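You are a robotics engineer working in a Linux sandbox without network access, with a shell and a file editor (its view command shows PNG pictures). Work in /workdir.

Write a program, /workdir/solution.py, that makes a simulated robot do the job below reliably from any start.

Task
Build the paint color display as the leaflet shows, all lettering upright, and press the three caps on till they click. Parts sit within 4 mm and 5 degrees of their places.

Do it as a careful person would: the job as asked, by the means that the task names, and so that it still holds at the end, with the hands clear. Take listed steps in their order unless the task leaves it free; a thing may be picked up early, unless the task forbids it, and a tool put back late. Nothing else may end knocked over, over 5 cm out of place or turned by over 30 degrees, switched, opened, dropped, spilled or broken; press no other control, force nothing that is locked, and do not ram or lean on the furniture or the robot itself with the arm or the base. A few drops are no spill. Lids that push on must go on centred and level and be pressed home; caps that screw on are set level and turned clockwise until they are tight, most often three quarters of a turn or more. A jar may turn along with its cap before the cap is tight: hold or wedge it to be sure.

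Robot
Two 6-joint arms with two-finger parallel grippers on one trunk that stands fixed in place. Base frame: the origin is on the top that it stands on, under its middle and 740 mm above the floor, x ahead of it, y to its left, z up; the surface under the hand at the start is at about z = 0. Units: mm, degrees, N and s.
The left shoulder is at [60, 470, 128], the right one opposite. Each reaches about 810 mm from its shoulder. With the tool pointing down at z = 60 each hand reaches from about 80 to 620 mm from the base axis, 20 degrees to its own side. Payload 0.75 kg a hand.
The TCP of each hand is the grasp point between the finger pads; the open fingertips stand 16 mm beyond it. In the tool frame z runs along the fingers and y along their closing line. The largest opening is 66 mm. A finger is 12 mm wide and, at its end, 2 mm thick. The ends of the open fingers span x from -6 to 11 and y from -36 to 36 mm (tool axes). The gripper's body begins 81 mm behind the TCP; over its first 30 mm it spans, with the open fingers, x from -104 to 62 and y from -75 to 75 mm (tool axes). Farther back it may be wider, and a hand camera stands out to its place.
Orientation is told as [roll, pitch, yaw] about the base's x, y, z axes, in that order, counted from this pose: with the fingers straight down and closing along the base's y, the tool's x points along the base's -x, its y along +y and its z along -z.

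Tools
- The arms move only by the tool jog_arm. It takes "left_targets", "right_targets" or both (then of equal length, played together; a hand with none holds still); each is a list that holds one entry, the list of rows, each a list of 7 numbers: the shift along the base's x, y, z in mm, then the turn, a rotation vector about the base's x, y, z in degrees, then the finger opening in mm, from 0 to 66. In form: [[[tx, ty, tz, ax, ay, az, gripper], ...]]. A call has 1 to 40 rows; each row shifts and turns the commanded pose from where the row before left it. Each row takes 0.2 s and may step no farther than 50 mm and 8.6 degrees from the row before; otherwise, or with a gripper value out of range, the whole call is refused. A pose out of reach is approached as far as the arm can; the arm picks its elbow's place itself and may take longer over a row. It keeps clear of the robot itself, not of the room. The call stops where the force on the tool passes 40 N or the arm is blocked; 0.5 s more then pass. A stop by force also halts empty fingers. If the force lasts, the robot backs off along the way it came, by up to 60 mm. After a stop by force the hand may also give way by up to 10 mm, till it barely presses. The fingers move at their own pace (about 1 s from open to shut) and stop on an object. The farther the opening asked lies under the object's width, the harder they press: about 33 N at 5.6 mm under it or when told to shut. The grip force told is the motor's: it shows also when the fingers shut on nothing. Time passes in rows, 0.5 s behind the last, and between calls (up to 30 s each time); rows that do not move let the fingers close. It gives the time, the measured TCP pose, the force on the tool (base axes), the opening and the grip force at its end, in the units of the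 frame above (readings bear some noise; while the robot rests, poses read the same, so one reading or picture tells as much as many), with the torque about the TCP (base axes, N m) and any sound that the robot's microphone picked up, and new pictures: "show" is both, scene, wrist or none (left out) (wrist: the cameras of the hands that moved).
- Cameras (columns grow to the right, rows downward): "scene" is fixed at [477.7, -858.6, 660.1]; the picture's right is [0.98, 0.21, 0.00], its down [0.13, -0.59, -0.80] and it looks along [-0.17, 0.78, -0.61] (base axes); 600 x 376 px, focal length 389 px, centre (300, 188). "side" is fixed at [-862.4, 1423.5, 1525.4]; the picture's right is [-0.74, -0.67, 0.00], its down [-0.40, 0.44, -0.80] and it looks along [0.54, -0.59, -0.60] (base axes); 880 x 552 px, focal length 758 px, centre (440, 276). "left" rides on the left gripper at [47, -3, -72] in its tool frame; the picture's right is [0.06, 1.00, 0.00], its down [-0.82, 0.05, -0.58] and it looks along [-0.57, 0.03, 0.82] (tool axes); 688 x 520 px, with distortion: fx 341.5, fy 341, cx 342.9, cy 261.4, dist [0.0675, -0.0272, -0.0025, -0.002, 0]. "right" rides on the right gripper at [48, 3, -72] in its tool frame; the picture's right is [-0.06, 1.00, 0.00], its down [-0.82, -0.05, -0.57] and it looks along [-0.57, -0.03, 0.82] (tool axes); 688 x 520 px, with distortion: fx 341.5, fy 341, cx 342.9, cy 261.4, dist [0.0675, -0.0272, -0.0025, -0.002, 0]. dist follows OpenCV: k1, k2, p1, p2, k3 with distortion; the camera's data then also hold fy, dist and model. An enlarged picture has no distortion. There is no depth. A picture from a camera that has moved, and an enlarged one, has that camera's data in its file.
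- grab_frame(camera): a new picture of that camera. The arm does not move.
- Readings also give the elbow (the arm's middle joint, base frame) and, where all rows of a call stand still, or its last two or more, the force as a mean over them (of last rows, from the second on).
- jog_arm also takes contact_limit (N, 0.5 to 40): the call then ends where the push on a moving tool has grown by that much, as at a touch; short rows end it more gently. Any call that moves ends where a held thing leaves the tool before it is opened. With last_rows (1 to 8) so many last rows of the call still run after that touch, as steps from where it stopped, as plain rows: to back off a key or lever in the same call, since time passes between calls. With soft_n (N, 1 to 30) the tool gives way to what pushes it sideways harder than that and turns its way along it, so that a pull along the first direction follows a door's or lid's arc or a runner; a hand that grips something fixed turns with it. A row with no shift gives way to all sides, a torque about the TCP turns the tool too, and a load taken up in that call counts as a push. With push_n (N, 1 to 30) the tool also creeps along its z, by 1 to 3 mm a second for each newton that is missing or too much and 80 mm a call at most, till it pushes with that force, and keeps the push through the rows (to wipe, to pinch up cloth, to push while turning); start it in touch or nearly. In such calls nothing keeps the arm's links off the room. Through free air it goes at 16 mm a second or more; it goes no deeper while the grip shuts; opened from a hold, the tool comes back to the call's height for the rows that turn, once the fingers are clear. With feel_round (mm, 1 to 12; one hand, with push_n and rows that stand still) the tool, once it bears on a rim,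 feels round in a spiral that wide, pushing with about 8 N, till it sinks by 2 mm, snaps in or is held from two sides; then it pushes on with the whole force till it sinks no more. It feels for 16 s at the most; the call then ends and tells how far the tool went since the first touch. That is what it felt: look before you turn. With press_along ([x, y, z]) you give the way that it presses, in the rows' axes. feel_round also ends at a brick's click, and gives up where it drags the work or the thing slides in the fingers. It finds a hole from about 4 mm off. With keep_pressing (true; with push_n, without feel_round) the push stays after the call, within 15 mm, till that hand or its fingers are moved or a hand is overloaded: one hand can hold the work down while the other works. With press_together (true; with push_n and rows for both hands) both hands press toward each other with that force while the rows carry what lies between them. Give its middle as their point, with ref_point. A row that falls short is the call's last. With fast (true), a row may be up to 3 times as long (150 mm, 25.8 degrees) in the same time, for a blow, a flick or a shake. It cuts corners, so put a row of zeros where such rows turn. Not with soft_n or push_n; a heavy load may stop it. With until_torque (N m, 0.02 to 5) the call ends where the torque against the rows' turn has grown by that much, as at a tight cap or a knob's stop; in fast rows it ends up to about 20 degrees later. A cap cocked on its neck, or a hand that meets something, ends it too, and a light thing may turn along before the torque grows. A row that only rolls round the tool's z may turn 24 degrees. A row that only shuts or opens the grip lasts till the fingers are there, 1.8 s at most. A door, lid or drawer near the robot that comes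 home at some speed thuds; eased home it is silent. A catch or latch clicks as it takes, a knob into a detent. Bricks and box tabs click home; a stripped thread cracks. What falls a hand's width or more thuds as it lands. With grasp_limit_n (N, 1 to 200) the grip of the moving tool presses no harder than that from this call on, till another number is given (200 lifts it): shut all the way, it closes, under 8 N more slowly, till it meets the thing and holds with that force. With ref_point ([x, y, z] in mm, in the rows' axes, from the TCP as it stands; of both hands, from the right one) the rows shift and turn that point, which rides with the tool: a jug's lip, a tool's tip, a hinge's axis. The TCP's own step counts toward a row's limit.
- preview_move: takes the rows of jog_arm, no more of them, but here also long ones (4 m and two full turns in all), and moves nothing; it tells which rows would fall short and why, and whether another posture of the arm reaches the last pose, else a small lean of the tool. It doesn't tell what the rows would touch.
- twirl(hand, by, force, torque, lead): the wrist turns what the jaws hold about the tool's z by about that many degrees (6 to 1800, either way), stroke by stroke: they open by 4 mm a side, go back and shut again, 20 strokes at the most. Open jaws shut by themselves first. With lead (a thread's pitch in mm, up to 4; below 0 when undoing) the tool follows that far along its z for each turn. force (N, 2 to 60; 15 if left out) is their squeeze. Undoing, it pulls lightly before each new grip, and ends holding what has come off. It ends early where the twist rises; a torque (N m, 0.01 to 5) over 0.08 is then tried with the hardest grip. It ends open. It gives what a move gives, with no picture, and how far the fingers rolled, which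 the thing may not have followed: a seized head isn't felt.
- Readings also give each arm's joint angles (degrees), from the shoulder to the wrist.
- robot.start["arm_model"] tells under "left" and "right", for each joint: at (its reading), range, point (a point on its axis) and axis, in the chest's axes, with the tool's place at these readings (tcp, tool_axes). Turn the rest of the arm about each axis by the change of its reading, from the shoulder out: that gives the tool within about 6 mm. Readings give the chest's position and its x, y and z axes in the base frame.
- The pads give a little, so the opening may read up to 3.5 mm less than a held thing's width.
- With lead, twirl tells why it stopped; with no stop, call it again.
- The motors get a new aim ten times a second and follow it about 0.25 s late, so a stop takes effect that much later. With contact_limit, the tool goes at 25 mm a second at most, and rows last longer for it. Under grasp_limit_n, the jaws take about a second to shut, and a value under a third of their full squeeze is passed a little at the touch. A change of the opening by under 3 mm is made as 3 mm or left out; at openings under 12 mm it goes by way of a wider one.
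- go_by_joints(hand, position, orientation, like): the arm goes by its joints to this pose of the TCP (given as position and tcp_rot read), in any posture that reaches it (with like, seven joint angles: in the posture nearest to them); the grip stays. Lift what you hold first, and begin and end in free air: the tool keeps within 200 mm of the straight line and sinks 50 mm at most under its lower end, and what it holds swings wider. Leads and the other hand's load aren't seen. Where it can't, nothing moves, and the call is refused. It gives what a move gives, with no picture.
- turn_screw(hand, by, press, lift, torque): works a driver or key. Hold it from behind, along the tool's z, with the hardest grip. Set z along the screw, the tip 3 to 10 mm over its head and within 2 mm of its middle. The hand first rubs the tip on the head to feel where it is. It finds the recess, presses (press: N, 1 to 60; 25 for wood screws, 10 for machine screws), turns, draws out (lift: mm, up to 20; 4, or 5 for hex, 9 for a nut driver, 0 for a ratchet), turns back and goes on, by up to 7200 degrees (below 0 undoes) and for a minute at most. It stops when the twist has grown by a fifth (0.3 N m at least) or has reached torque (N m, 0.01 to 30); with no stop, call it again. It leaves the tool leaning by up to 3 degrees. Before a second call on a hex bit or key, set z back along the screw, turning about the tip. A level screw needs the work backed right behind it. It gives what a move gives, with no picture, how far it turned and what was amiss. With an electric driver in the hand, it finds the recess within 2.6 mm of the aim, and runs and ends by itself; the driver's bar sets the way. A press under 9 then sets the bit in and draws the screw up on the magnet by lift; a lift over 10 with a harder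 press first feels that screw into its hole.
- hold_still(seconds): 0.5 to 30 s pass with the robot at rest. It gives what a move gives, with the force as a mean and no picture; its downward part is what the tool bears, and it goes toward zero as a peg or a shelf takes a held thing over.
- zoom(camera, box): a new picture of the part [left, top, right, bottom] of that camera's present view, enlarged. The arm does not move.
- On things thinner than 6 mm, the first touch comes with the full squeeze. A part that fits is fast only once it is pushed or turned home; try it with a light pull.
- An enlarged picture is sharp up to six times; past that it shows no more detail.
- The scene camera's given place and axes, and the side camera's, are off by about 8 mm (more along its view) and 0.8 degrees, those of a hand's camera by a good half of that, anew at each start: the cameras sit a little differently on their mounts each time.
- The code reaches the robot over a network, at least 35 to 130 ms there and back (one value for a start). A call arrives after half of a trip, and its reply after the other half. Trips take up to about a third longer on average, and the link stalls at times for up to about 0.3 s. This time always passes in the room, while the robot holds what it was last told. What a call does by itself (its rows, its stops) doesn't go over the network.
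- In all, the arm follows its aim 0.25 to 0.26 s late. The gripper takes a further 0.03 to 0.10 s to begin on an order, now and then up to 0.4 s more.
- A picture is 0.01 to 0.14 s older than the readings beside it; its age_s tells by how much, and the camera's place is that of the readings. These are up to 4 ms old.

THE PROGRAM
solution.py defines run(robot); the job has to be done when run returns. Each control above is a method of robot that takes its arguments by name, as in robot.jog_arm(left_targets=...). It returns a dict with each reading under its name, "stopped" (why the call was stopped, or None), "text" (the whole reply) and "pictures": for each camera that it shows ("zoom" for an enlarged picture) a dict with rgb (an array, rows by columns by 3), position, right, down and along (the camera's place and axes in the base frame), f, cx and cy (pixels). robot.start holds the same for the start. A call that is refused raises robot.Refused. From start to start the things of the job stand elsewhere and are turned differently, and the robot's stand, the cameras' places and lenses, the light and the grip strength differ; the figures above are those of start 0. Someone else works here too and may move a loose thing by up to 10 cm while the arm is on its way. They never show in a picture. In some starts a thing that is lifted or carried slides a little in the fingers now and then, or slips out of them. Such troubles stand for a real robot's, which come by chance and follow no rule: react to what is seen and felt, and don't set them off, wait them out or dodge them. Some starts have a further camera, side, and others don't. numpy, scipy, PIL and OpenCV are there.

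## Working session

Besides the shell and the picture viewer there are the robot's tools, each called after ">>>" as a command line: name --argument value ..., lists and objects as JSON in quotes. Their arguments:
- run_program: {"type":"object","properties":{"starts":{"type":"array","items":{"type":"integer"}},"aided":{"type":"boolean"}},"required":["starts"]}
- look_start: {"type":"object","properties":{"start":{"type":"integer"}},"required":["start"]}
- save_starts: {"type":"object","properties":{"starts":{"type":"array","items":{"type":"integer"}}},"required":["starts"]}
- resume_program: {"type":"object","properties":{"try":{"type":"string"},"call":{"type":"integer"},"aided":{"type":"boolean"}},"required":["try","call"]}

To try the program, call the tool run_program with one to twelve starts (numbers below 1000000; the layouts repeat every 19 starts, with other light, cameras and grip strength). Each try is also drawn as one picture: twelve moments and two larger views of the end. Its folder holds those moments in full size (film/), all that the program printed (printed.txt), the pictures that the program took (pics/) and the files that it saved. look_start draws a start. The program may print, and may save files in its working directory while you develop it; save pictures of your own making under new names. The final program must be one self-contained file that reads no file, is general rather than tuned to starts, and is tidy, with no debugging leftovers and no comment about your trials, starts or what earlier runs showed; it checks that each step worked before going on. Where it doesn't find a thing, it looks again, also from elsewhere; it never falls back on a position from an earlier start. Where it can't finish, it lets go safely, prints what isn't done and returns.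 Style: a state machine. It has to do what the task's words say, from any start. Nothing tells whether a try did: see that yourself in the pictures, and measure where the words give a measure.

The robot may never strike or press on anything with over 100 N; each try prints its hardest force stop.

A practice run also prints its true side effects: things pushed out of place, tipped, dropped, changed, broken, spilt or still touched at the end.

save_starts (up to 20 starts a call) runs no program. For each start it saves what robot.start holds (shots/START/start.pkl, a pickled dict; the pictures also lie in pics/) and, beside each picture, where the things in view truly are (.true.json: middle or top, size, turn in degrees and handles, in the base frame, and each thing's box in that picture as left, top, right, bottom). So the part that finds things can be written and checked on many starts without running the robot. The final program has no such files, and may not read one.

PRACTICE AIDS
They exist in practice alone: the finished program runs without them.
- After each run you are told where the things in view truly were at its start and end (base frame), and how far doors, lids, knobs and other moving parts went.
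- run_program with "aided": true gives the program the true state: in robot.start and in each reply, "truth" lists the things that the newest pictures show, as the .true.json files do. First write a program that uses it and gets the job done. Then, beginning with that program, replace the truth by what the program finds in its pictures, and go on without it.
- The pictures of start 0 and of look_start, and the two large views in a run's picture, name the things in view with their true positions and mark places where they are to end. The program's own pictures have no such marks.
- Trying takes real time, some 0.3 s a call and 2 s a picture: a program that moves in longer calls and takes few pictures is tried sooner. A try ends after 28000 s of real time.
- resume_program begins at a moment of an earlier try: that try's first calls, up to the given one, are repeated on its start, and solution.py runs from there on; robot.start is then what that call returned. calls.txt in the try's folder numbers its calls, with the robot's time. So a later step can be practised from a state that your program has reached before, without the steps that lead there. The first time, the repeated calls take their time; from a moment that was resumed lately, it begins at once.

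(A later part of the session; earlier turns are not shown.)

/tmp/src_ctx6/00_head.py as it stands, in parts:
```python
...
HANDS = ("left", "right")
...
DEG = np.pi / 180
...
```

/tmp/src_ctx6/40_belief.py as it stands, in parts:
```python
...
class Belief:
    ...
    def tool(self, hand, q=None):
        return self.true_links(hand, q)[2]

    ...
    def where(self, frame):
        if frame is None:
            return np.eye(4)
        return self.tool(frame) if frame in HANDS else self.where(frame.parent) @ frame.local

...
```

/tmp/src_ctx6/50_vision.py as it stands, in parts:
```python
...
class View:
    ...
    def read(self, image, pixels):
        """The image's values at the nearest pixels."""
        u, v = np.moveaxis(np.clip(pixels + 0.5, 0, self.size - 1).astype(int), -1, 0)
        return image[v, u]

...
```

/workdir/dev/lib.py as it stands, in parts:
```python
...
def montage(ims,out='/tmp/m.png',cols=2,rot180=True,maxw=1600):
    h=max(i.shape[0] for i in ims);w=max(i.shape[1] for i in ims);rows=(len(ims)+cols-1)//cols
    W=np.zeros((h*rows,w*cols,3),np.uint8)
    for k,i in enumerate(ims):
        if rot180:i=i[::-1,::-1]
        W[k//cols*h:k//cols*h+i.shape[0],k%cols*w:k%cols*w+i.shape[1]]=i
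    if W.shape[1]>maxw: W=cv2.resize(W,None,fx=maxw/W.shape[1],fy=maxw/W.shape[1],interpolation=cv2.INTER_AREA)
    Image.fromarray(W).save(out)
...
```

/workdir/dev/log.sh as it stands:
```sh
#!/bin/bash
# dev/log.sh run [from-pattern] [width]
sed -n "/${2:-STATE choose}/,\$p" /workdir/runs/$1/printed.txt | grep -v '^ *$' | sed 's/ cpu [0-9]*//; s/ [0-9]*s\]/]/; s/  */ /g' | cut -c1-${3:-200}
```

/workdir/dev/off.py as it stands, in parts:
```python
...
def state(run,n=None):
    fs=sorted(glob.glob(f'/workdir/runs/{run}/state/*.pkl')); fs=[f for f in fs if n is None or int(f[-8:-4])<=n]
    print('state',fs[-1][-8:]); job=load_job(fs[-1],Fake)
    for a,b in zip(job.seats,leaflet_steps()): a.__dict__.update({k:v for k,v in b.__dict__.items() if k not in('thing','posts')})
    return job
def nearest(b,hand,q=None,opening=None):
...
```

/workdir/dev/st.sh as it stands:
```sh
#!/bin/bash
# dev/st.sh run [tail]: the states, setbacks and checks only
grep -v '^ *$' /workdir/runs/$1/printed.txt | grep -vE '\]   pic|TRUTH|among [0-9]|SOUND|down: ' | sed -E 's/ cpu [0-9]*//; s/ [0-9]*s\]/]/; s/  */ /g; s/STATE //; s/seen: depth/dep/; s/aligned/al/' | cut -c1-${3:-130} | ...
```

>>> run_program --starts '[43,44,50,57,58,59,60,61]' --aided true

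```text
start 43: the program ran to its end; ended at 1908 s after 852 calls; force stops 0; side effects: none; picture: runs/033_start43/film.png
truly, at the start (base frame, mm): display plinth middle [398.0, -163.0, 17.0], turned -88.0 degrees; title sign middle [174.0, -246.0, 12.0], turned 102.0 degrees; top rail middle [175.0, -189.0, 6.0], turned 139.0 degrees; grooved post middle [485.0, -357.0, 93.0], turned -96.0 degrees; grooved post middle [478.0, -423.0, 93.0], turned -96.0 degrees; grooved post middle [471.0, -488.0, 93.0], turned -96.0 degrees; red sample slat middle [326.0, 336.0, 16.0], turned -106.0 degrees; orange sample slat middle [486.0, 145.0, 16.0], turned -131.0 degrees; yellow sample slat middle [205.0, -64.0, 16.0], turned -16.0 degrees; white sample slat middle [292.0, 224.0, 22.0], turned -90.0 degrees; black sample slat middle [456.0, 21.0, 16.0], turned 164.0 degrees; blue sample slat middle [141.0, 45.0, 16.0], turned 140.0 degrees; green sample slat middle [235.0, 52.0, 16.0], turned -103.0 degrees; pink sample slat middle [141.0, 130.0, 16.0], turned 134.0 degrees; china post cap middle [443.0, -564.0, 12.0], turned -169.0 degrees; china post cap middle [249.0, -325.0, 12.0], turned 94.0 degrees
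truly, at the end (base frame, mm): display plinth middle [398.0, -163.0, 17.0], turned -88.0 degrees; title sign middle [367.0, -164.0, 38.0], turned -89.0 degrees; top rail middle [413.0, -162.0, 170.0], turned 91.0 degrees; grooved post middle [410.0, -62.0, 99.0], turned -88.0 degrees; grooved post middle [413.0, -162.0, 99.0], turned -88.0 degrees; grooved post middle [415.0, -262.0, 99.0], turned -88.0 degrees; red sample slat middle [411.0, -112.0, 50.0], turned -89.0 degrees; orange sample slat middle [411.0, -111.0, 82.0], turned -88.0 degrees; yellow sample slat middle [411.0, -111.0, 114.0], turned -88.0 degrees; white sample slat middle [411.0, -112.0, 146.0], turned -88.0 degrees; black sample slat middle [414.0, -212.0, 50.0], turned 92.0 degrees; blue sample slat middle [414.0, -211.0, 82.0], turned 92.0 degrees; green sample slat middle [414.0, -211.0, 114.0], turned -89.0 degrees; pink sample slat middle [414.0, -211.0, 146.0], turned 91.0 degrees; china post cap middle [413.0, -162.0, 188.0], turned -7.0 degrees; china post cap middle [415.0, -262.0, 188.0], turned 147.0 degrees

start 44: the program ran to its end; ended at 1760 s after 874 calls; force stops 0; side effects: none; picture: runs/033_start44/film.png
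truly, at the start (base frame, mm): display plinth middle [390.0, -74.0, 17.0], turned -91.0 degrees; title sign middle [225.0, -69.0, 28.0], turned 15.0 degrees; top rail middle [198.0, -36.0, 6.0], turned -66.0 degrees; grooved post middle [456.0, -276.0, 93.0], turned -91.0 degrees; grooved post middle [454.0, -342.0, 93.0], turned -91.0 degrees; grooved post middle [453.0, -408.0, 93.0], turned -91.0 degrees; red sample slat middle [480.0, 199.0, 16.0], turned 70.0 degrees; orange sample slat middle [365.0, 428.0, 16.0], turned 100.0 degrees; yellow sample slat middle [492.0, 314.0, 16.0], turned -75.0 degrees; white sample slat middle [214.0, 131.0, 16.0], turned -14.0 degrees; black sample slat middle [488.0, 431.0, 16.0], turned -141.0 degrees; blue sample slat middle [109.0, 173.0, 16.0], turned -47.0 degrees; green sample slat middle [387.0, 112.0, 16.0], turned -24.0 degrees; pink sample slat middle [204.0, 350.0, 16.0], turned 80.0 degrees; china post cap middle [636.0, -331.0, 12.0], turned 18.0 degrees; china post cap middle [112.0, -189.0, 12.0], turned 97.0 degrees
truly, at the end (base frame, mm): display plinth middle [390.0, -74.0, 17.0], turned -91.0 degrees; title sign middle [358.0, -73.0, 38.0], turned 89.0 degrees; top rail middle [404.0, -74.0, 170.0], turned 89.0 degrees; grooved post middle [404.0, -74.0, 99.0], turned -91.0 degrees; grooved post middle [402.0, -174.0, 99.0], turned -91.0 degrees; grooved post middle [406.0, 26.0, 99.0], turned -91.0 degrees; red sample slat middle [405.0, -24.0, 50.0], turned 89.0 degrees; orange sample slat middle [405.0, -25.0, 82.0], turned -91.0 degrees; yellow sample slat middle [405.0, -24.0, 114.0], turned -91.0 degrees; white sample slat middle [406.0, -24.0, 146.0], turned 89.0 degrees; black sample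 slat middle [403.0, -123.0, 50.0], turned 89.0 degrees; blue sample slat middle [403.0, -124.0, 82.0], turned -91.0 degrees; green sample slat middle [403.0, -124.0, 114.0], turned -91.0 degrees; pink sample slat middle [403.0, -123.0, 146.0], turned -91.0 degrees; china post cap middle [406.0, 26.0, 188.0], turned -2.0 degrees; china post cap middle [402.0, -174.0, 188.0], turned 64.0 degrees

start 50: the program ran to its end; ended at 1866 s after 876 calls; force stops 0; side effects: none; picture: runs/033_start50/film.png
truly, at the start (base frame, mm): display plinth middle [413.0, -84.0, 17.0], turned 88.0 degrees; title sign middle [277.0, -97.0, 28.0], turned 162.0 degrees; top rail middle [268.0, -132.0, 6.0], turned 90.0 degrees; grooved post middle [320.0, -309.0, 93.0], turned -90.0 degrees; grooved post middle [320.0, -375.0, 93.0], turned -90.0 degrees; grooved post middle [320.0, -441.0, 93.0], turned -90.0 degrees; red sample slat middle [240.0, 190.0, 16.0], turned 72.0 degrees; orange sample slat middle [135.0, 304.0, 16.0], turned 175.0 degrees; yellow sample slat middle [452.0, 91.0, 5.0], turned 13.0 degrees; white sample slat middle [292.0, 274.0, 22.0], turned -90.0 degrees; black sample slat middle [139.0, 159.0, 16.0], turned 96.0 degrees; blue sample slat middle [489.0, 363.0, 16.0], turned -30.0 degrees; green sample slat middle [253.0, 55.0, 16.0], turned 137.0 degrees; pink sample slat middle [552.0, 231.0, 16.0], turned 76.0 degrees; china post cap middle [129.0, -13.0, 12.0], turned -100.0 degrees; china post cap middle [518.0, -428.0, 12.0], turned -20.0 degrees
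truly, at the end (base frame, mm): display plinth middle [413.0, -84.0, 17.0], turned 88.0 degrees; title sign middle [445.0, -84.0, 38.0], turned 88.0 degrees; top rail middle [398.0, -83.0, 170.0], turned 88.0 degrees; grooved post middle [395.0, -183.0, 99.0], turned 88.0 degrees; grooved post middle [398.0, -83.0, 99.0], turned 88.0 degrees; grooved post middle [402.0, 17.0, 99.0], turned -92.0 degrees; red sample slat middle [396.0, -133.0, 50.0], turned 88.0 degrees; orange sample slat middle [397.0, -133.0, 82.0], turned 88.0 degrees; yellow sample slat middle [397.0, -134.0, 114.0], turned 88.0 degrees; white sample slat middle [397.0, -134.0, 146.0], turned 88.0 degrees; black sample slat middle [400.0, -34.0, 50.0], turned 88.0 degrees; blue sample slat middle [400.0, -34.0, 82.0], turned -92.0 degrees; green sample slat middle [400.0, -34.0, 114.0], turned 88.0 degrees; china post cap middle [402.0, 17.0, 188.0], turned 50.0 degrees; china post cap middle [395.0, -183.0, 188.0], turned 3.0 degrees; china post cap middle [398.0, -83.0, 188.0], turned -1.0 degrees

start 57: the program ran to its end; ended at 1560 s after 757 calls; force stops 0; side effects: none; picture: runs/033_start57/film.png
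truly, at the start (base frame, mm): display plinth middle [399.0, -45.0, 17.0], turned -80.0 degrees; title sign middle [535.0, -391.0, 16.0], turned 105.0 degrees; top rail middle [233.0, -17.0, 6.0], turned 78.0 degrees; grooved post middle [471.0, -296.0, 93.0], turned -97.0 degrees; grooved post middle [464.0, -361.0, 93.0], turned -97.0 degrees; grooved post middle [456.0, -427.0, 93.0], turned -97.0 degrees; red sample slat middle [84.0, 204.0, 16.0], turned -2.0 degrees; orange sample slat middle [182.0, 173.0, 16.0], turned -126.0 degrees; yellow sample slat middle [414.0, 137.0, 16.0], turned -165.0 degrees; white sample slat middle [254.0, 347.0, 16.0], turned 79.0 degrees; black sample slat middle [459.0, 427.0, 16.0], turned -175.0 degrees; blue sample slat middle [376.0, 216.0, 22.0], turned -90.0 degrees; green sample slat middle [163.0, 343.0, 16.0], turned 54.0 degrees; pink sample slat middle [534.0, 303.0, 16.0], turned -18.0 degrees; china post cap middle [111.0, 0.0, 12.0], turned 74.0 degrees; china post cap middle [316.0, -253.0, 12.0], turned -147.0 degrees
truly, at the end (base frame, mm): display plinth middle [399.0, -45.0, 17.0], turned -80.0 degrees; title sign middle [368.0, -50.0, 38.0], turned 100.0 degrees; top rail middle [412.0, -43.0, 170.0], turned 100.0 degrees; grooved post middle [413.0, -43.0, 99.0], turned -80.0 degrees; grooved post middle [430.0, -141.0, 99.0], turned -79.0 degrees; grooved post middle [396.0, 56.0, 99.0], turned -80.0 degrees; red sample slat middle [404.0, 7.0, 50.0], turned 100.0 degrees; orange sample slat middle [405.0, 6.0, 82.0], turned -80.0 degrees; yellow sample slat middle [405.0, 6.0, 114.0], turned -80.0 degrees; white sample slat middle [405.0, 6.0, 146.0], turned -80.0 degrees; black sample slat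 middle [421.0, -92.0, 50.0], turned 100.0 degrees; blue sample slat middle [421.0, -92.0, 82.0], turned -80.0 degrees; green sample slat middle [421.0, -93.0, 114.0], turned -80.0 degrees; pink sample slat middle [421.0, -93.0, 146.0], turned -80.0 degrees; china post cap middle [396.0, 56.0, 188.0], turned -143.0 degrees; china post cap middle [430.0, -141.0, 188.0], turned 67.0 degrees

start 58: the program ran to its end; ended at 1537 s after 755 calls; force stops 0; side effects: show knob0 is still touched; picture: runs/033_start58/film.png
truly, at the start (base frame, mm): display plinth middle [379.0, -48.0, 17.0], turned -90.0 degrees; title sign middle [182.0, -195.0, 16.0], turned -35.0 degrees; top rail middle [240.0, -30.0, 6.0], turned -90.0 degrees; grooved post middle [371.0, -272.0, 93.0], turned -82.0 degrees; grooved post middle [380.0, -337.0, 93.0], turned -82.0 degrees; grooved post middle [388.0, -403.0, 93.0], turned -82.0 degrees; red sample slat middle [575.0, 229.0, 16.0], turned 69.0 degrees; orange sample slat middle [276.0, 114.0, 16.0], turned -177.0 degrees; yellow sample slat middle [541.0, 411.0, 16.0], turned 136.0 degrees; white sample slat middle [503.0, 272.0, 16.0], turned 115.0 degrees; black sample slat middle [268.0, 426.0, 16.0], turned 162.0 degrees; blue sample slat middle [172.0, 80.0, 16.0], turned -48.0 degrees; green sample slat middle [334.0, 324.0, 22.0], turned -90.0 degrees; pink sample slat middle [117.0, 253.0, 16.0], turned 83.0 degrees; china post cap middle [478.0, -92.0, 12.0], turned -43.0 degrees; china post cap middle [173.0, -37.0, 12.0], turned 165.0 degrees
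truly, at the end (base frame, mm): display plinth middle [379.0, -48.0, 17.0], turned -90.0 degrees; title sign middle [182.0, -195.0, 16.0], turned -35.0 degrees; top rail middle [393.0, -47.0, 170.0], turned -90.0 degrees; grooved post middle [393.0, -48.0, 99.0], turned -90.0 degrees; grooved post middle [392.0, -147.0, 99.0], turned -90.0 degrees; grooved post middle [393.0, 52.0, 99.0], turned -90.0 degrees; red sample slat middle [393.0, 2.0, 50.0], turned 90.0 degrees; orange sample slat middle [393.0, 2.0, 82.0], turned 90.0 degrees; yellow sample slat middle [393.0, 2.0, 114.0], turned 90.0 degrees; white sample slat middle [393.0, 2.0, 146.0], turned 90.0 degrees; black sample slat middle [393.0, -98.0, 50.0], turned -90.0 degrees; blue sample slat middle [393.0, -98.0, 82.0], turned -90.0 degrees; green sample slat middle [393.0, -98.0, 114.0], turned 89.0 degrees; pink sample slat middle [393.0, -97.0, 146.0], turned -91.0 degrees; china post cap middle [479.0, -35.0, 64.0], turned -45.0 degrees; china post cap middle [393.0, 52.0, 188.0], turned -100.0 degrees

start 59: the program ran to its end; ended at 1538 s after 757 calls; force stops 0; side effects: none; picture: runs/033_start59/film.png
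truly, at the start (base frame, mm): display plinth middle [356.0, 14.0, 17.0], turned -101.0 degrees; title sign middle [209.0, -229.0, 16.0], turned 143.0 degrees; top rail middle [242.0, 30.0, 6.0], turned -90.0 degrees; grooved post middle [444.0, -260.0, 93.0], turned -98.0 degrees; grooved post middle [435.0, -325.0, 93.0], turned -98.0 degrees; grooved post middle [426.0, -391.0, 93.0], turned -98.0 degrees; red sample slat middle [334.0, 266.0, 22.0], turned -90.0 degrees; orange sample slat middle [188.0, 201.0, 16.0], turned 103.0 degrees; yellow sample slat middle [559.0, 295.0, 16.0], turned 24.0 degrees; white sample slat middle [115.0, 284.0, 16.0], turned 12.0 degrees; black sample slat middle [487.0, 481.0, 16.0], turned 1.0 degrees; blue sample slat middle [491.0, 168.0, 16.0], turned 99.0 degrees; green sample slat middle [334.0, 374.0, 22.0], turned -90.0 degrees; pink sample slat middle [165.0, 31.0, 16.0], turned -105.0 degrees; china post cap middle [403.0, -160.0, 12.0], turned 132.0 degrees; china post cap middle [187.0, -130.0, 12.0], turned -57.0 degrees
truly, at the end (base frame, mm): display plinth middle [356.0, 14.0, 17.0], turned -101.0 degrees; title sign middle [324.0, 21.0, 38.0], turned 80.0 degrees; top rail middle [369.0, 12.0, 170.0], turned -100.0 degrees; grooved post middle [370.0, 12.0, 99.0], turned -101.0 degrees; grooved post middle [352.0, -87.0, 99.0], turned -100.0 degrees; grooved post middle [388.0, 110.0, 99.0], turned -100.0 degrees; red sample slat middle [379.0, 61.0, 50.0], turned 79.0 degrees; orange sample slat middle [379.0, 62.0, 82.0], turned -100.0 degrees; yellow sample slat middle [379.0, 62.0, 114.0], turned -101.0 degrees; white sample slat middle [379.0, 62.0, 146.0], turned 79.0 degrees; black sample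 slat middle [361.0, -37.0, 50.0], turned -101.0 degrees; blue sample slat middle [361.0, -36.0, 82.0], turned 80.0 degrees; green sample slat middle [361.0, -37.0, 114.0], turned 80.0 degrees; pink sample slat middle [361.0, -37.0, 146.0], turned -100.0 degrees; china post cap middle [370.0, 12.0, 188.0], turned 87.0 degrees; china post cap middle [388.0, 110.0, 188.0], turned -133.0 degrees

start 60: the program ran to its end; ended at 1829 s after 876 calls; force stops 0; side effects: none; picture: runs/033_start60/film.png
truly, at the start (base frame, mm): display plinth middle [364.0, -18.0, 17.0], turned -89.0 degrees; title sign middle [525.0, -322.0, 16.0], turned 101.0 degrees; top rail middle [243.0, 65.0, 6.0], turned 93.0 degrees; grooved post middle [443.0, -218.0, 93.0], turned -84.0 degrees; grooved post middle [451.0, -283.0, 93.0], turned -84.0 degrees; grooved post middle [458.0, -349.0, 93.0], turned -84.0 degrees; red sample slat middle [234.0, 395.0, 16.0], turned -106.0 degrees; orange sample slat middle [123.0, 176.0, 16.0], turned -37.0 degrees; yellow sample slat middle [458.0, 211.0, 16.0], turned -130.0 degrees; white sample slat middle [172.0, 247.0, 16.0], turned 10.0 degrees; black sample slat middle [520.0, 401.0, 16.0], turned 167.0 degrees; blue sample slat middle [139.0, -1.0, 16.0], turned 140.0 degrees; green sample slat middle [634.0, 269.0, 16.0], turned 7.0 degrees; pink sample slat middle [424.0, 149.0, 16.0], turned 173.0 degrees; china post cap middle [257.0, -190.0, 12.0], turned 131.0 degrees; china post cap middle [287.0, -359.0, 12.0], turned 10.0 degrees
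truly, at the end (base frame, mm): display plinth middle [364.0, -18.0, 17.0], turned -89.0 degrees; title sign middle [333.0, -18.0, 38.0], turned 91.0 degrees; top rail middle [378.0, -17.0, 170.0], turned 91.0 degrees; grooved post middle [378.0, -17.0, 99.0], turned -89.0 degrees; grooved post middle [381.0, -117.0, 99.0], turned -88.0 degrees; grooved post middle [376.0, 83.0, 99.0], turned -89.0 degrees; red sample slat middle [377.0, 33.0, 50.0], turned 92.0 degrees; orange sample slat middle [377.0, 33.0, 82.0], turned 91.0 degrees; yellow sample slat middle [377.0, 33.0, 114.0], turned 91.0 degrees; white sample slat middle [377.0, 33.0, 146.0], turned 91.0 degrees; black sample slat middle [380.0, -68.0, 50.0], turned 92.0 degrees; blue sample slat middle [380.0, -67.0, 82.0], turned 92.0 degrees; green sample slat middle [380.0, -66.0, 114.0], turned 91.0 degrees; pink sample slat middle [380.0, -67.0, 146.0], turned 92.0 degrees; china post cap middle [381.0, -117.0, 188.0], turned -121.0 degrees; china post cap middle [378.0, -17.0, 188.0], turned -126.0 degrees

start 61: the program ran to its end; ended at 1848 s after 882 calls; force stops 0; side effects: none; picture: runs/033_start61/film.png
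truly, at the start (base frame, mm): display plinth middle [355.0, -30.0, 17.0], turned -90.0 degrees; title sign middle [344.0, -451.0, 16.0], turned 81.0 degrees; top rail middle [466.0, -84.0, 6.0], turned 91.0 degrees; grooved post middle [302.0, -229.0, 93.0], turned -70.0 degrees; grooved post middle [325.0, -291.0, 93.0], turned -70.0 degrees; grooved post middle [347.0, -353.0, 93.0], turned -70.0 degrees; red sample slat middle [533.0, 313.0, 16.0], turned -14.0 degrees; orange sample slat middle [325.0, 443.0, 16.0], turned -177.0 degrees; yellow sample slat middle [483.0, 199.0, 16.0], turned -66.0 degrees; white sample slat middle [233.0, 65.0, 16.0], turned 11.0 degrees; black sample slat middle [467.0, 95.0, 16.0], turned -50.0 degrees; blue sample slat middle [195.0, 260.0, 16.0], turned -95.0 degrees; green sample slat middle [80.0, 294.0, 16.0], turned -125.0 degrees; pink sample slat middle [176.0, 149.0, 16.0], turned -90.0 degrees; china post cap middle [207.0, -63.0, 12.0], turned 117.0 degrees; china post cap middle [543.0, -406.0, 12.0], turned -114.0 degrees
truly, at the end (base frame, mm): display plinth middle [355.0, -30.0, 17.0], turned -90.0 degrees; title sign middle [323.0, -30.0, 38.0], turned 90.0 degrees; top rail middle [369.0, -30.0, 170.0], turned 90.0 degrees; grooved post middle [369.0, -30.0, 99.0], turned 90.0 degrees; grooved post middle [369.0, -130.0, 99.0], turned -90.0 degrees; grooved post middle [369.0, 70.0, 99.0], turned -90.0 degrees; red sample slat middle [369.0, 20.0, 50.0], turned -90.0 degrees; orange sample slat middle [369.0, 20.0, 82.0], turned -90.0 degrees; yellow sample slat middle [369.0, 20.0, 114.0], turned -90.0 degrees; white sample slat middle [369.0, 19.0, 146.0], turned -90.0 degrees; black sample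 slat middle [369.0, -80.0, 50.0], turned -90.0 degrees; blue sample slat middle [369.0, -80.0, 82.0], turned 90.0 degrees; green sample slat middle [369.0, -80.0, 114.0], turned 90.0 degrees; pink sample slat middle [370.0, -81.0, 146.0], turned -90.0 degrees; china post cap middle [369.0, 70.0, 188.0], turned -128.0 degrees; china post cap middle [369.0, -30.0, 188.0], turned 117.0 degrees
```

```bash
cd /workdir; for s in 43 44 50 57 58 59 60 61; do echo "== $s"; grep -v '^ *$' runs/033_start$s/printed.txt | grep -vE '^\[' | cut -c1-110 | uniq -c | head -12; done; dev/st.sh 033_start58 32 120
```

```text
== 43
      1 the display is built
== 44
      1 the white is not home yet
      1 the display is built
== 50
      1 the post does not come into line
      1 the display is built
== 57
      1 the cap is not home yet
      1 the display is built
== 58
      2 the white is not home yet
      1 the fingers missed the cap
     13 no clear way for the right arm
      1 not done: cap, sign
== 59
      1 the post has slid in the fingers
      1 the fingers missed the cap
      1 the display is built
== 60
      1 the white has slid in the fingers
      1 the display is built
== 61
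      1 the fingers missed the cap
      1 the right arm stopped: stopped in row 9 (right hand): the held thing left the tool; the commanded pose is now 
      1 the sign has slipped out
      1 the display is built
[728] recover 14 cap
[731] hover 14 cap cap 0.3 Rx0p30 seat 
no clear way for the right arm
[731] recover 14 cap
[734] hover 14 cap cap 0.3 Rx0p30 seat 
no clear way for the right arm
[734] recover 14 cap
[737] hover 14 cap cap 0.3 Rx0p30 seat 
no clear way for the right arm
[737] recover 14 cap
[740] hover 14 cap cap 0.3 Rx0p30 seat 
no clear way for the right arm
[740] recover 14 cap
[743] hover 14 cap cap 0.3 Rx0p30 seat 
no clear way for the right arm
[743] recover 14 cap
[746] hover 14 cap cap 0.3 Rx0p30 seat 
no clear way for the right arm
[746] recover 14 cap
[749] hover 14 cap cap 0.3 Rx0p30 seat 
no clear way for the right arm
[749] recover 14 cap
[752] hover 14 cap cap 0.3 Rx0p30 seat 
no clear way for the right arm
[752] recover 14 cap
[755] let_go 14 cap
no clear way for the right arm
[755] finish 14 cap
no clear way for the right arm
[755] report 14 cap
not done: cap, sign
[755] END 1430s wall
```

```bash
cd /workdir; dev/st.sh 033_start58 200 120 | sed -n '/pick 13 cap/,/recover 14 cap/p' | head -20; dev/log.sh 033_start58 'STATE pick 14' 170 | head -40; cat > /tmp/a.py <<'E'
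exec(open('/workdir/dev/off.py').read())
job=state('033_start58',731); b=job.belief
print(np.round(b.joints['right']/DEG),b.tool('right'),nearest(b,'right'))
for t in b.things:
    if t.kind in('cap','leaflet','plinth'): print(t.name,t.parent if t.parent in HANDS else '',b.where(t)[:3,3])
E
python /tmp/a.py
```

```text
[623] pick 13 cap cap 0.7 Rx0p15 seat 
[635] hover 13 cap cap 0.2 Rx1p15 seat 
[663] al 0.17 h 8.3 sd [0.58 0.49 0.46]
[665] dep 6.7 [ 0.5 1.23 -6.72]
[671] check 13 cap
[671] pick 14 cap cap 0.7 Rx0p15 seat 
the fingers missed the cap
[685] recover 14 cap
[671] STATE pick 14 cap cap 0.7 Rx0p15 seat 
[677] pic676 right f342 right:0.83/0.2 plinth:0.56/0.8/1.2mm tray:0.72/0.4/0.4mm post:0.81/0.3/0.1mm post:0.59/0.5/0.4mm post:0.87/0.5/0.2mm red:0.51/1.5/0.7mm !black:0.2
the fingers missed the cap
[685] pic677 right f1310 cap:0.59/0.3/0.0mm
[685] STATE recover 14 cap
[686] STATE pick 14 cap cap 0.8 Rx0p0 seat 
[692] pic691 right f342 right:0.93/0.1 plinth:0.96/0.3/0.3mm leaflet:0.84/0.1/0.0mm !cap:0.02/0.0/0.0mm cap:0.89/1.2/53.6mm cap:0.90/0.1/0.1mm
[692] pic692 right f1446 cap:0.50/0.3/0.0mm
[692] STATE pick 14 cap cap 2.3 Rx0p30skew seat 
[697] pic696 right f342 plinth:0.52/0.8/0.9mm tray:0.74/0.3/0.2mm leaflet:0.69/0.2/0.1mm post:0.92/0.5/0.1mm !orange:0.36/0.5/0.2mm !yellow:0.37/1.3/0.8mm !white:0.23/0.5
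[720] pic697 right f1376 cap:0.55/0.4/0.1mm
[720] STATE hover 14 cap cap 0.3 Rx0p30 seat 
no clear way for the right arm
[722] STATE recover 14 cap
[724] pic723 scene f1019 plinth:0.74/0.1/0.3mm post:0.72/0.3/0.1mm post:0.65/0.3/0.1mm post:0.82/0.3/0.2mm rail:0.59/1.2/0.2mm
[725] pic724 side f2215 plinth:0.75/3.1/0.7mm post:0.97/0.5/0.6mm post:0.83/0.8/0.1mm post:0.69/0.9/0.6mm rail:0.76/2.7/1.1mm
[725] pic725 left f844 
[725] STATE hover 14 cap cap 0.3 Rx0p30 seat 
no clear way for the right arm
[725] STATE recover 14 cap
[727] pic726 scene f1020 plinth:0.74/0.1/0.6mm post:0.75/0.2/0.1mm post:0.69/0.4/0.2mm post:0.81/0.3/0.3mm rail:0.58/0.8/0.1mm
[728] pic727 side f2210 plinth:0.74/2.1/0.5mm post:0.96/0.4/0.4mm post:0.85/0.7/0.1mm post:0.71/0.6/0.4mm rail:0.78/1.2/0.1mm
[728] pic728 left f840 
[728] STATE hover 14 cap cap 0.3 Rx0p30 seat 
no clear way for the right arm
[728] STATE recover 14 cap
[730] pic729 scene f1019 plinth:0.75/0.1/0.5mm post:0.73/0.1/0.1mm post:0.68/0.3/0.1mm post:0.84/0.4/0.2mm rail:0.60/0.8/0.1mm
[731] pic730 side f2210 plinth:0.74/1.7/0.4mm post:0.97/0.3/0.3mm post:0.87/0.7/0.0mm post:0.71/0.5/0.3mm rail:0.79/0.9/0.1mm
[731] pic731 left f840 
[731] STATE hover 14 cap cap 0.3 Rx0p30 seat 
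no clear way for the right arm
[731] STATE recover 14 cap
[733] pic732 scene f1019 plinth:0.74/0.1/0.4mm post:0.74/0.1/0.1mm post:0.68/0.3/0.2mm post:0.85/0.4/0.2mm rail:0.61/0.7/0.1mm
[734] pic733 side f2210 plinth:0.74/1.3/0.3mm post:0.97/0.2/0.3mm post:0.87/0.6/0.0mm post:0.72/0.6/0.3mm rail:0.80/0.7/0.1mm
[734] pic734 left f840 
[734] STATE hover 14 cap cap 0.3 Rx0p30 seat 
no clear way for the right arm
[734] STATE recover 14 cap
[736] pic735 scene f1019 plinth:0.75/0.1/0.3mm post:0.74/0.1/0.1mm post:0.67/0.3/0.1mm post:0.82/0.2/0.3mm rail:0.62/0.6/0.1mm
[737] pic736 side f2210 plinth:0.74/1.1/0.2mm post:0.97/0.2/0.2mm post:0.87/0.6/0.0mm post:0.72/0.5/0.3mm rail:0.80/0.6/0.1mm
state 0731.pkl
[ 39.  45.  57.  25.  66. -82.] [[  0.35  -0.94  -0.06 484.8 ]
 [ -0.81  -0.33   0.49 -42.17]
 [ -0.48  -0.12  -0.87  64.88]
 [  0.     0.     0.     1.  ]] [(7.6, 'palm', 'rail4'), (9.0, 'palm', 'green14'), (9.7, 'palm', 'pink16')]
plinth  [385.69 -51.03  17.37]
leaflet  [ 552.09 -191.22   43.96]
cap  [401.28  48.98 187.97]
cap right [485.44 -40.41  54.94]
cap  [399.29 -51.92 187.91]
```

```bash
cd /workdir; for k in "44 white" "58 white"; do set -- $k; dev/log.sh 033_start$1 'STATE check 9' 150 | sed '/STATE pick/q' | cut -c1-150 | head -24; done; dev/st.sh 033_start57 300 100| grep -B5 -A6 'not home'; dev/st.sh 033_start50 300 100| grep -B3 -A4 'into line'; for s in 59 61; do dev/log.sh 033_start$s 'fingers missed' 200 | sed -n 3,5p; done
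```

```text
[562] STATE check 9 white
[566] pic563 right f718 plinth:0.84/0.3/0.2mm post:0.92/0.5/0.1mm post:0.77/1.0/0.3mm
[566] among 0 [0.79 0.86 0.42]
[566] among 5 [0.72 0.84 0.43]
[566] among 10 [0.75 0.85 0.46]
[566] among 15 [0.79 0.89 0.4 ]
[566] among 20 [0.84 0.85 0.44]
[566] among 25 [0.72 0.87 0.47]
[566] among 30 [0.74 0.92 0.5 ]
[566] among 35 [0.77 0.88 0.47]
[566] CHECK [-0.64 -0.12 31.38 -0.02 -0.06 0.26]
the white is not home yet
[566] pic566 right f842 post:0.66/0.5/0.6mm post:0.67/0.5/0.3mm white:0.50/1.3/1.5mm
[566] STATE press 9 white
[579] STATE check 9 white
[583] among 0 [0.92 0.82 0.42]
[583] among 5 [0.92 0.82 0.35]
[583] among 10 [0.91 0.85 0.17]
[583] among 15 [0.84 0.89 0.32]
[583] among 20 [0.84 0.92 0.29]
[583] among 25 [0.81 0.89 0.39]
[583] among 30 [0.82 1. 0.39]
[583] among 35 [0.83 1. 0.39]
[583] CHECK [ 0.01 -0.07 -0.35 -0.06 -0.01 -0.02]
[476] STATE check 9 white
[480] pic477 right f750 plinth:0.82/0.4/0.2mm post:0.94/0.3/0.0mm post:0.77/0.6/0.2mm
[480] among 0 [0.96 0.86 0.39]
[480] among 5 [1. 0.82 0.41]
[480] among 10 [0.97 0.83 0.4 ]
[480] among 15 [0.98 0.89 0.35]
[480] among 20 [0.93 0.89 0.37]
[480] among 25 [0.89 0.94 0.4 ]
[480] among 30 [0.83 0.95 0.47]
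[480] among 35 [0.77 0.95 0.36]
[480] CHECK [-0.39 -0.14 31.28 -0.02 -0.07 0.22]
the white is not home yet
[480] pic480 right f834 post:0.63/0.6/0.6mm post:0.68/0.7/0.3mm white:0.47/1.0/1.4mm
[480] STATE press 9 white
[492] STATE check 9 white
[496] among 0 [0.96 0.87 0.42]
[496] among 5 [0.9 0.85 0.39]
[496] among 10 [0.9 0.83 0.12]
[496] among 15 [0.86 0.85 0.31]
[496] among 20 [0.8 0.87 0.38]
[496] among 25 [0.75 0.9 0.52]
[496] among 30 [0.78 0.95 0.5 ]
[496] among 35 [0.87 0.95 0.5 ]
[496] CHECK [-0.4 0.1 31.32 -0.62 -0.21 0.12]
[572] hover 12 cap cap 0.4 Lx-0p15 seat 
[584] al 0.33 h 14.1 sd [0.33 0.29 0.2 ]
[586] dep 8.8 [ 0.96 -1.51 -8.81]
[594] check 12 cap
[601] CHECK [-0.21 -0.18 2.28 -0.02 -0.08 -0.04]
the cap is not home yet
[601] press 12 cap
[621] check 12 cap
[621] pick 13 cap cap 0.8 Rx0p30 seat 
[632] hover 13 cap cap 0.2 Rx-1p30 seat 
[655] al 0.25 h 10.2 sd [0.51 0.34 0.31]
[657] dep 5.1 [ 0.04 0.32 -5.07]
[147] pick 2 post post 0.3 Rx0p30 seat 
[157] hover 2 post post 0.0 Rx1p30 seat 
[197] al 1.71 h 8.1 sd [0.81 0.77 0.63]
the post does not come into line
[197] recover 2 post
[201] hover 2 post post 0.0 Rx1p30 seat 
[236] al 0.22 h 12.2 sd [0.63 0.55 0.5 ]
[239] dep 2.7 [ 0.09 0.51 -2.87 0.21 0.51 -2.63]
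[673] STATE recover 14 cap
[674] STATE pick 14 cap cap 0.5 Rx0p15 seat 
[679] pic678 right f342 right:0.92/0.2 plinth:0.70/1.2/1.3mm holder:0.80/1.1/0.8mm !leaflet:0.25/0.2/0.1mm !cap:0.02/0.1/0.0mm !leaflet:0.25/0.2/0.1mm !cap:0.02/0.1/0.0mm
[735] STATE recover 14 cap
[736] STATE pick 14 cap cap 0.3 Rx0p0 seat 
[741] pic740 right f342 right:0.96/0.2 plinth:0.60/0.8/1.0mm holder:0.76/1.1/0.7mm leaflet:0.94/0.3/0.2mm post:0.66/0.6/0.2mm post:0.56/0.7/0.2mm !black:0.09/0.2/0.1mm blue:0.96/0.0/0.0mm !cap:0.00/0.
```

```bash
cd /workdir; cat dev/ov.py; ls runs/033_start44/ov | sed -n '/056/p;/058/p' | tr '\n' ' '; ls runs/033_start58/ov | sed -n '/04[789]/p' | tr '\n' ' '; cat > /tmp/a.py <<'E'
exec(open('/workdir/dev/lib.py').read())
ims=[np.array(Image.open(f'/workdir/runs/033_start{s}/ov/{n:04d}.jpg')) for s,n in((44,563),(44,566),(58,477),(58,480))]
montage(ims,rot180=False)
E
python /tmp/a.py
```

```text
"""python dev/ov.py run n1 n2 ...: montage of overlays"""
exec(open('/workdir/dev/lib.py').read())
ims=[np.array(Image.open(f'/workdir/runs/{sys.argv[1]}/ov/{int(n):04d}.jpg')) for n in sys.argv[2:]]
montage(ims,cols=min(len(ims),2 if len(ims)<5 else 3),rot180=False,maxw=1500)
0056.jpg 0563.jpg 0566.jpg 0583.jpg 0586.jpg 0587.jpg 0049.jpg 0472.jpg 0477.jpg 0480.jpg 0496.jpg 
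```

View /tmp/m.png

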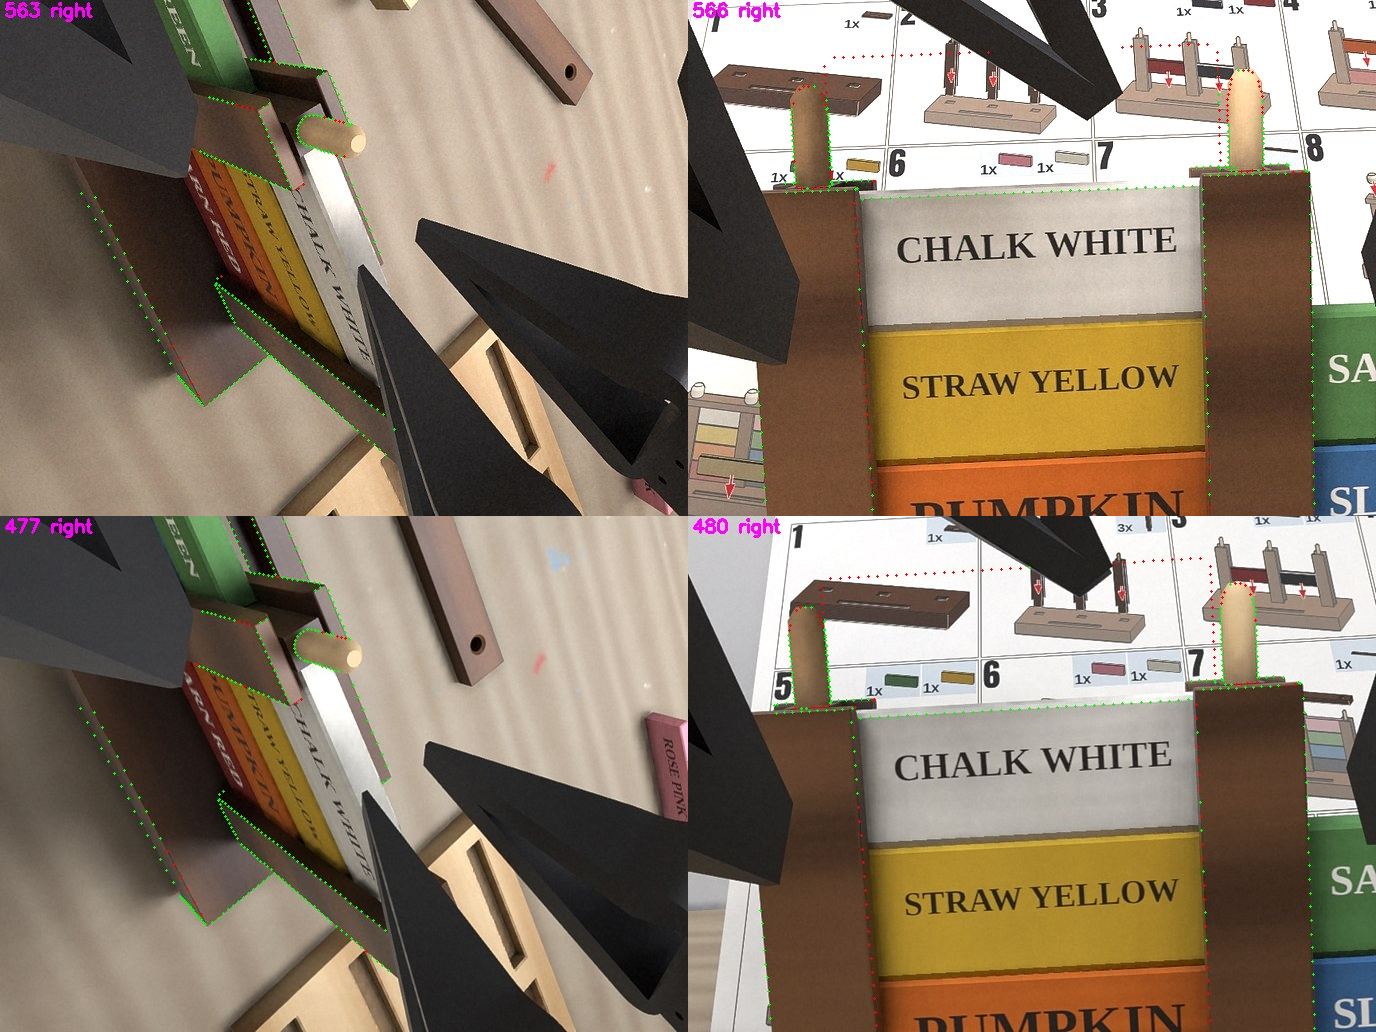

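```bash
cd /workdir; dev/log.sh 033_start60 'STATE pick 9' 400 | sed '/has slid/q' | sed -E 's/ !?(red|orange|yellow|blue|green|black|pink|tray|holder|leaflet|rail|sign|cap|plinth|post):[^ ]*//g' | cut -c1-130; dev/log.sh 033_start59 'STATE pick' 200 | sed '/has slid/q' | tail -9 | cut -c1-150; for s in 43 44 50 57 58 59 61; do dev/log.sh 033_start$s 'STATE pick 9' 900 | sed '/aligned/q' | grep -oE '(pic[0-9]+ [a-z]+ f[0-9]+|!?white:[^ ]*)' | sed -E 's/pic([0-9]+) (.)[a-z]* f([0-9]*)/|\1\2/' | tr '\n' ' ' | sed 's/white://g' | cut -c1-260; echo; done
```

```text
[536] STATE pick 9 white white 0.2 Lx0p24 seat 
[540] pic539 left f342 left:0.99/0.1 white:0.63/0.5/0.2mm white:0.65/0.3/0.2mm
[545] pic540 left f631 white:0.52/0.3/0.1mm
[545] STATE hover 9 white white 0.1 Lx0p25 seat 
[554] pic550 scene f3083 !white:0.38/1.7/2.4mm
[555] pic554 right f772 !white:0.30/0.6/1.0mm
[558] pic555 right f342 right:0.91/0.3
[561] pic558 right f785 white:0.60/1.7/5.8mm
[562] pic561 right f603 !white:0.43/2.0/1.1mm
[566] pic562 right f342 right:0.78/0.3
the white has slid in the fingers
[148] STATE pick 2 post post 0.0 Rx0p0 seat 
[153] pic152 right f342 right:0.89/0.4 holder:0.94/1.2/1.9mm post:0.65/1.8/0.4mm !sign:0.39/1.4/0.6mm !sign:0.39/1.4/0.6mm post:0.66/0.4/0.0mm
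[159] pic153 right f879 post:0.63/2.0/0.1mm
[159] STATE hover 2 post post 0.0 Rx0p0 seat 
[165] pic162 scene f1953 plinth:0.61/1.2/0.3mm post:0.76/0.5/0.1mm
[166] pic165 left f414 plinth:0.77/1.7/1.8mm post:0.71/0.5/0.1mm post:0.76/2.1/11.6mm
[170] pic166 left f1312 plinth:0.79/1.5/0.1mm post:0.62/2.2/0.1mm
[171] pic170 left f747 plinth:0.86/1.2/1.8mm post:0.68/1.1/0.5mm post:0.69/1.3/0.4mm
the post has slid in the fingers
|500r 0.54/1.7/0.4mm 0.56/0.7/0.1mm |501r !0.38/1.0/0.1mm |509s 0.73/0.5/0.8mm |513l 0.56/1.3/2.0mm |516l !0.34/1.2/0.5mm |517l 

|534l 0.57/0.9/0.3mm 0.92/0.9/7.7mm |535l 0.92/0.9/1.1mm |545s 0.71/2.0/3.3mm |549r 0.68/0.4/0.3mm |552r 0.60/1.3/0.2mm 

|532l 0.76/1.0/0.2mm 0.77/0.5/0.1mm |533l 0.53/1.0/0.1mm |553r 0.61/0.3/0.7mm 0.86/0.8/7.1mm |554r 0.92/0.4/0.9mm |563s 0.71/1.2/2.0mm |567l 0.70/2.2/3.3mm |571l 0.54/0.6/0.1mm 

|428l 0.49/2.3/0.7mm 0.58/0.8/0.1mm |429l !0.29/1.0/0.1mm |438s 0.61/2.2/2.9mm |441r 0.55/1.5/0.7mm |444r 0.55/1.0/0.1mm 

|444l 0.52/1.2/0.2mm 0.82/0.9/6.5mm |445l 0.82/1.1/0.2mm |453s |456r 0.80/2.0/3.5mm |460r 0.63/1.4/0.3mm 

|477l 0.91/2.5/1.3mm 0.83/1.0/3.4mm |478l 0.79/1.7/1.5mm |489s 0.62/0.7/0.8mm |492r 0.75/0.7/1.2mm |496r 0.84/0.9/0.3mm 

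|498l 0.62/0.9/0.4mm 0.82/0.5/3.1mm |499l 0.53/1.6/0.2mm |508s |511r !0.40/0.7/1.0mm |512r |516r 0.64/1.2/1.9mm |519r 0.60/1.6/0.9mm 
```

```bash
cd /workdir; cat > /tmp/a.py <<'E'
exec(open('/workdir/dev/lib.py').read())
ims=[np.array(Image.open(f'/workdir/runs/033_start{s}/ov/{n:04d}.jpg')) for s,n in((60,540),(60,554),(60,558),(43,501),(57,429),(59,153))]
montage(ims,cols=3,rot180=False,maxw=1700)
E
python /tmp/a.py; sed -n 3,50p src/50_vision.py
```

```text
class View:
    """A picture, freed of distortion."""

    def __init__(self, camera, picture):
        self.camera, self.f = camera, picture["f"]
        self.centre = np.array([picture["cx"], picture["cy"]])
        self.rgb = np.ascontiguousarray(picture["rgb"])
        self.size = np.array(self.rgb.shape[1::-1])
        self.valid = np.ones(self.rgb.shape[:2], np.uint8)
        if picture.get("dist") is not None:
            K = np.array([[self.f, 0, self.centre[0]], [0, self.f, self.centre[1]], [0, 0, 1]])
            lens = K.copy()
            lens[1, 1] = picture.get("fy", self.f)
            dist = np.asarray(picture["dist"], float)
            self.rgb, self.valid = (cv2.undistort(image, lens, dist, None, K) for image in (self.rgb, self.valid))
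        self.valid = cv2.erode(self.valid, np.ones((7, 7)), borderValue=0) > 0
        self.tones = cv2.GaussianBlur(np.sqrt(self.rgb.astype(np.float32) + 8), (0, 0), 0.7)
        red, green, blue = cv2.split(np.log(cv2.GaussianBlur(self.rgb.astype(np.float32), (0, 0), 1.0) + 4))
        self.tints = cv2.merge([red - green, blue - green, (red + green + blue) / 3])

    def pixels(self, points):
        """Where points, given in the camera's frame, lie in the picture."""
        return points[..., :2] / np.maximum(points[..., 2:], 1.0) * self.f + self.centre

    def rays(self, pixels):
        flat = (np.asarray(pixels, float) - self.centre) / self.f
        return np.concatenate([flat, np.ones(flat.shape[:-1] + (1,))], -1)

    def read(self, image, pixels):
        """The image's values at the nearest pixels."""
        u, v = np.moveaxis(np.clip(pixels + 0.5, 0, self.size - 1).astype(int), -1, 0)
        return image[v, u]

    def steps(self, pixels, normals, reach, count):
        """The strongest steps of colour along each normal: their offsets and strengths."""
        across, along = np.arange(-reach - 2, reach + 3), np.arange(-2, 3) * 1.2
        grid = (pixels[:, None, None] + across[:, None, None] * normals[:, None, None]
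                + along[:, None] * (normals[:, None, None, ::-1] * [1, -1]))
        grid = grid.reshape(len(pixels), -1, 2).astype(np.float32)
        profile = cv2.remap(self.tones, grid, None, cv2.INTER_LINEAR, borderMode=cv2.BORDER_REPLICATE)
        profile = profile.reshape(len(pixels), len(across), len(along), 3).mean(2)
        slope = np.linalg.norm(profile[:, 2:] - profile[:, :-2], axis=2)
        before, here, after = slope[:, :-2], slope[:, 1:-1], slope[:, 2:]
        peaks = np.where((here >= before) & (here > after), here, 0)
        exact = np.clip((before - after) / np.minimum(2 * (before - 2 * here + after), -1e-6), -0.5, 0.5)
        best = np.argsort(-peaks, 1)[:, :count]
        return best - reach + np.take_along_axis(exact, best, 1), np.take_along_axis(peaks, best, 1)
```

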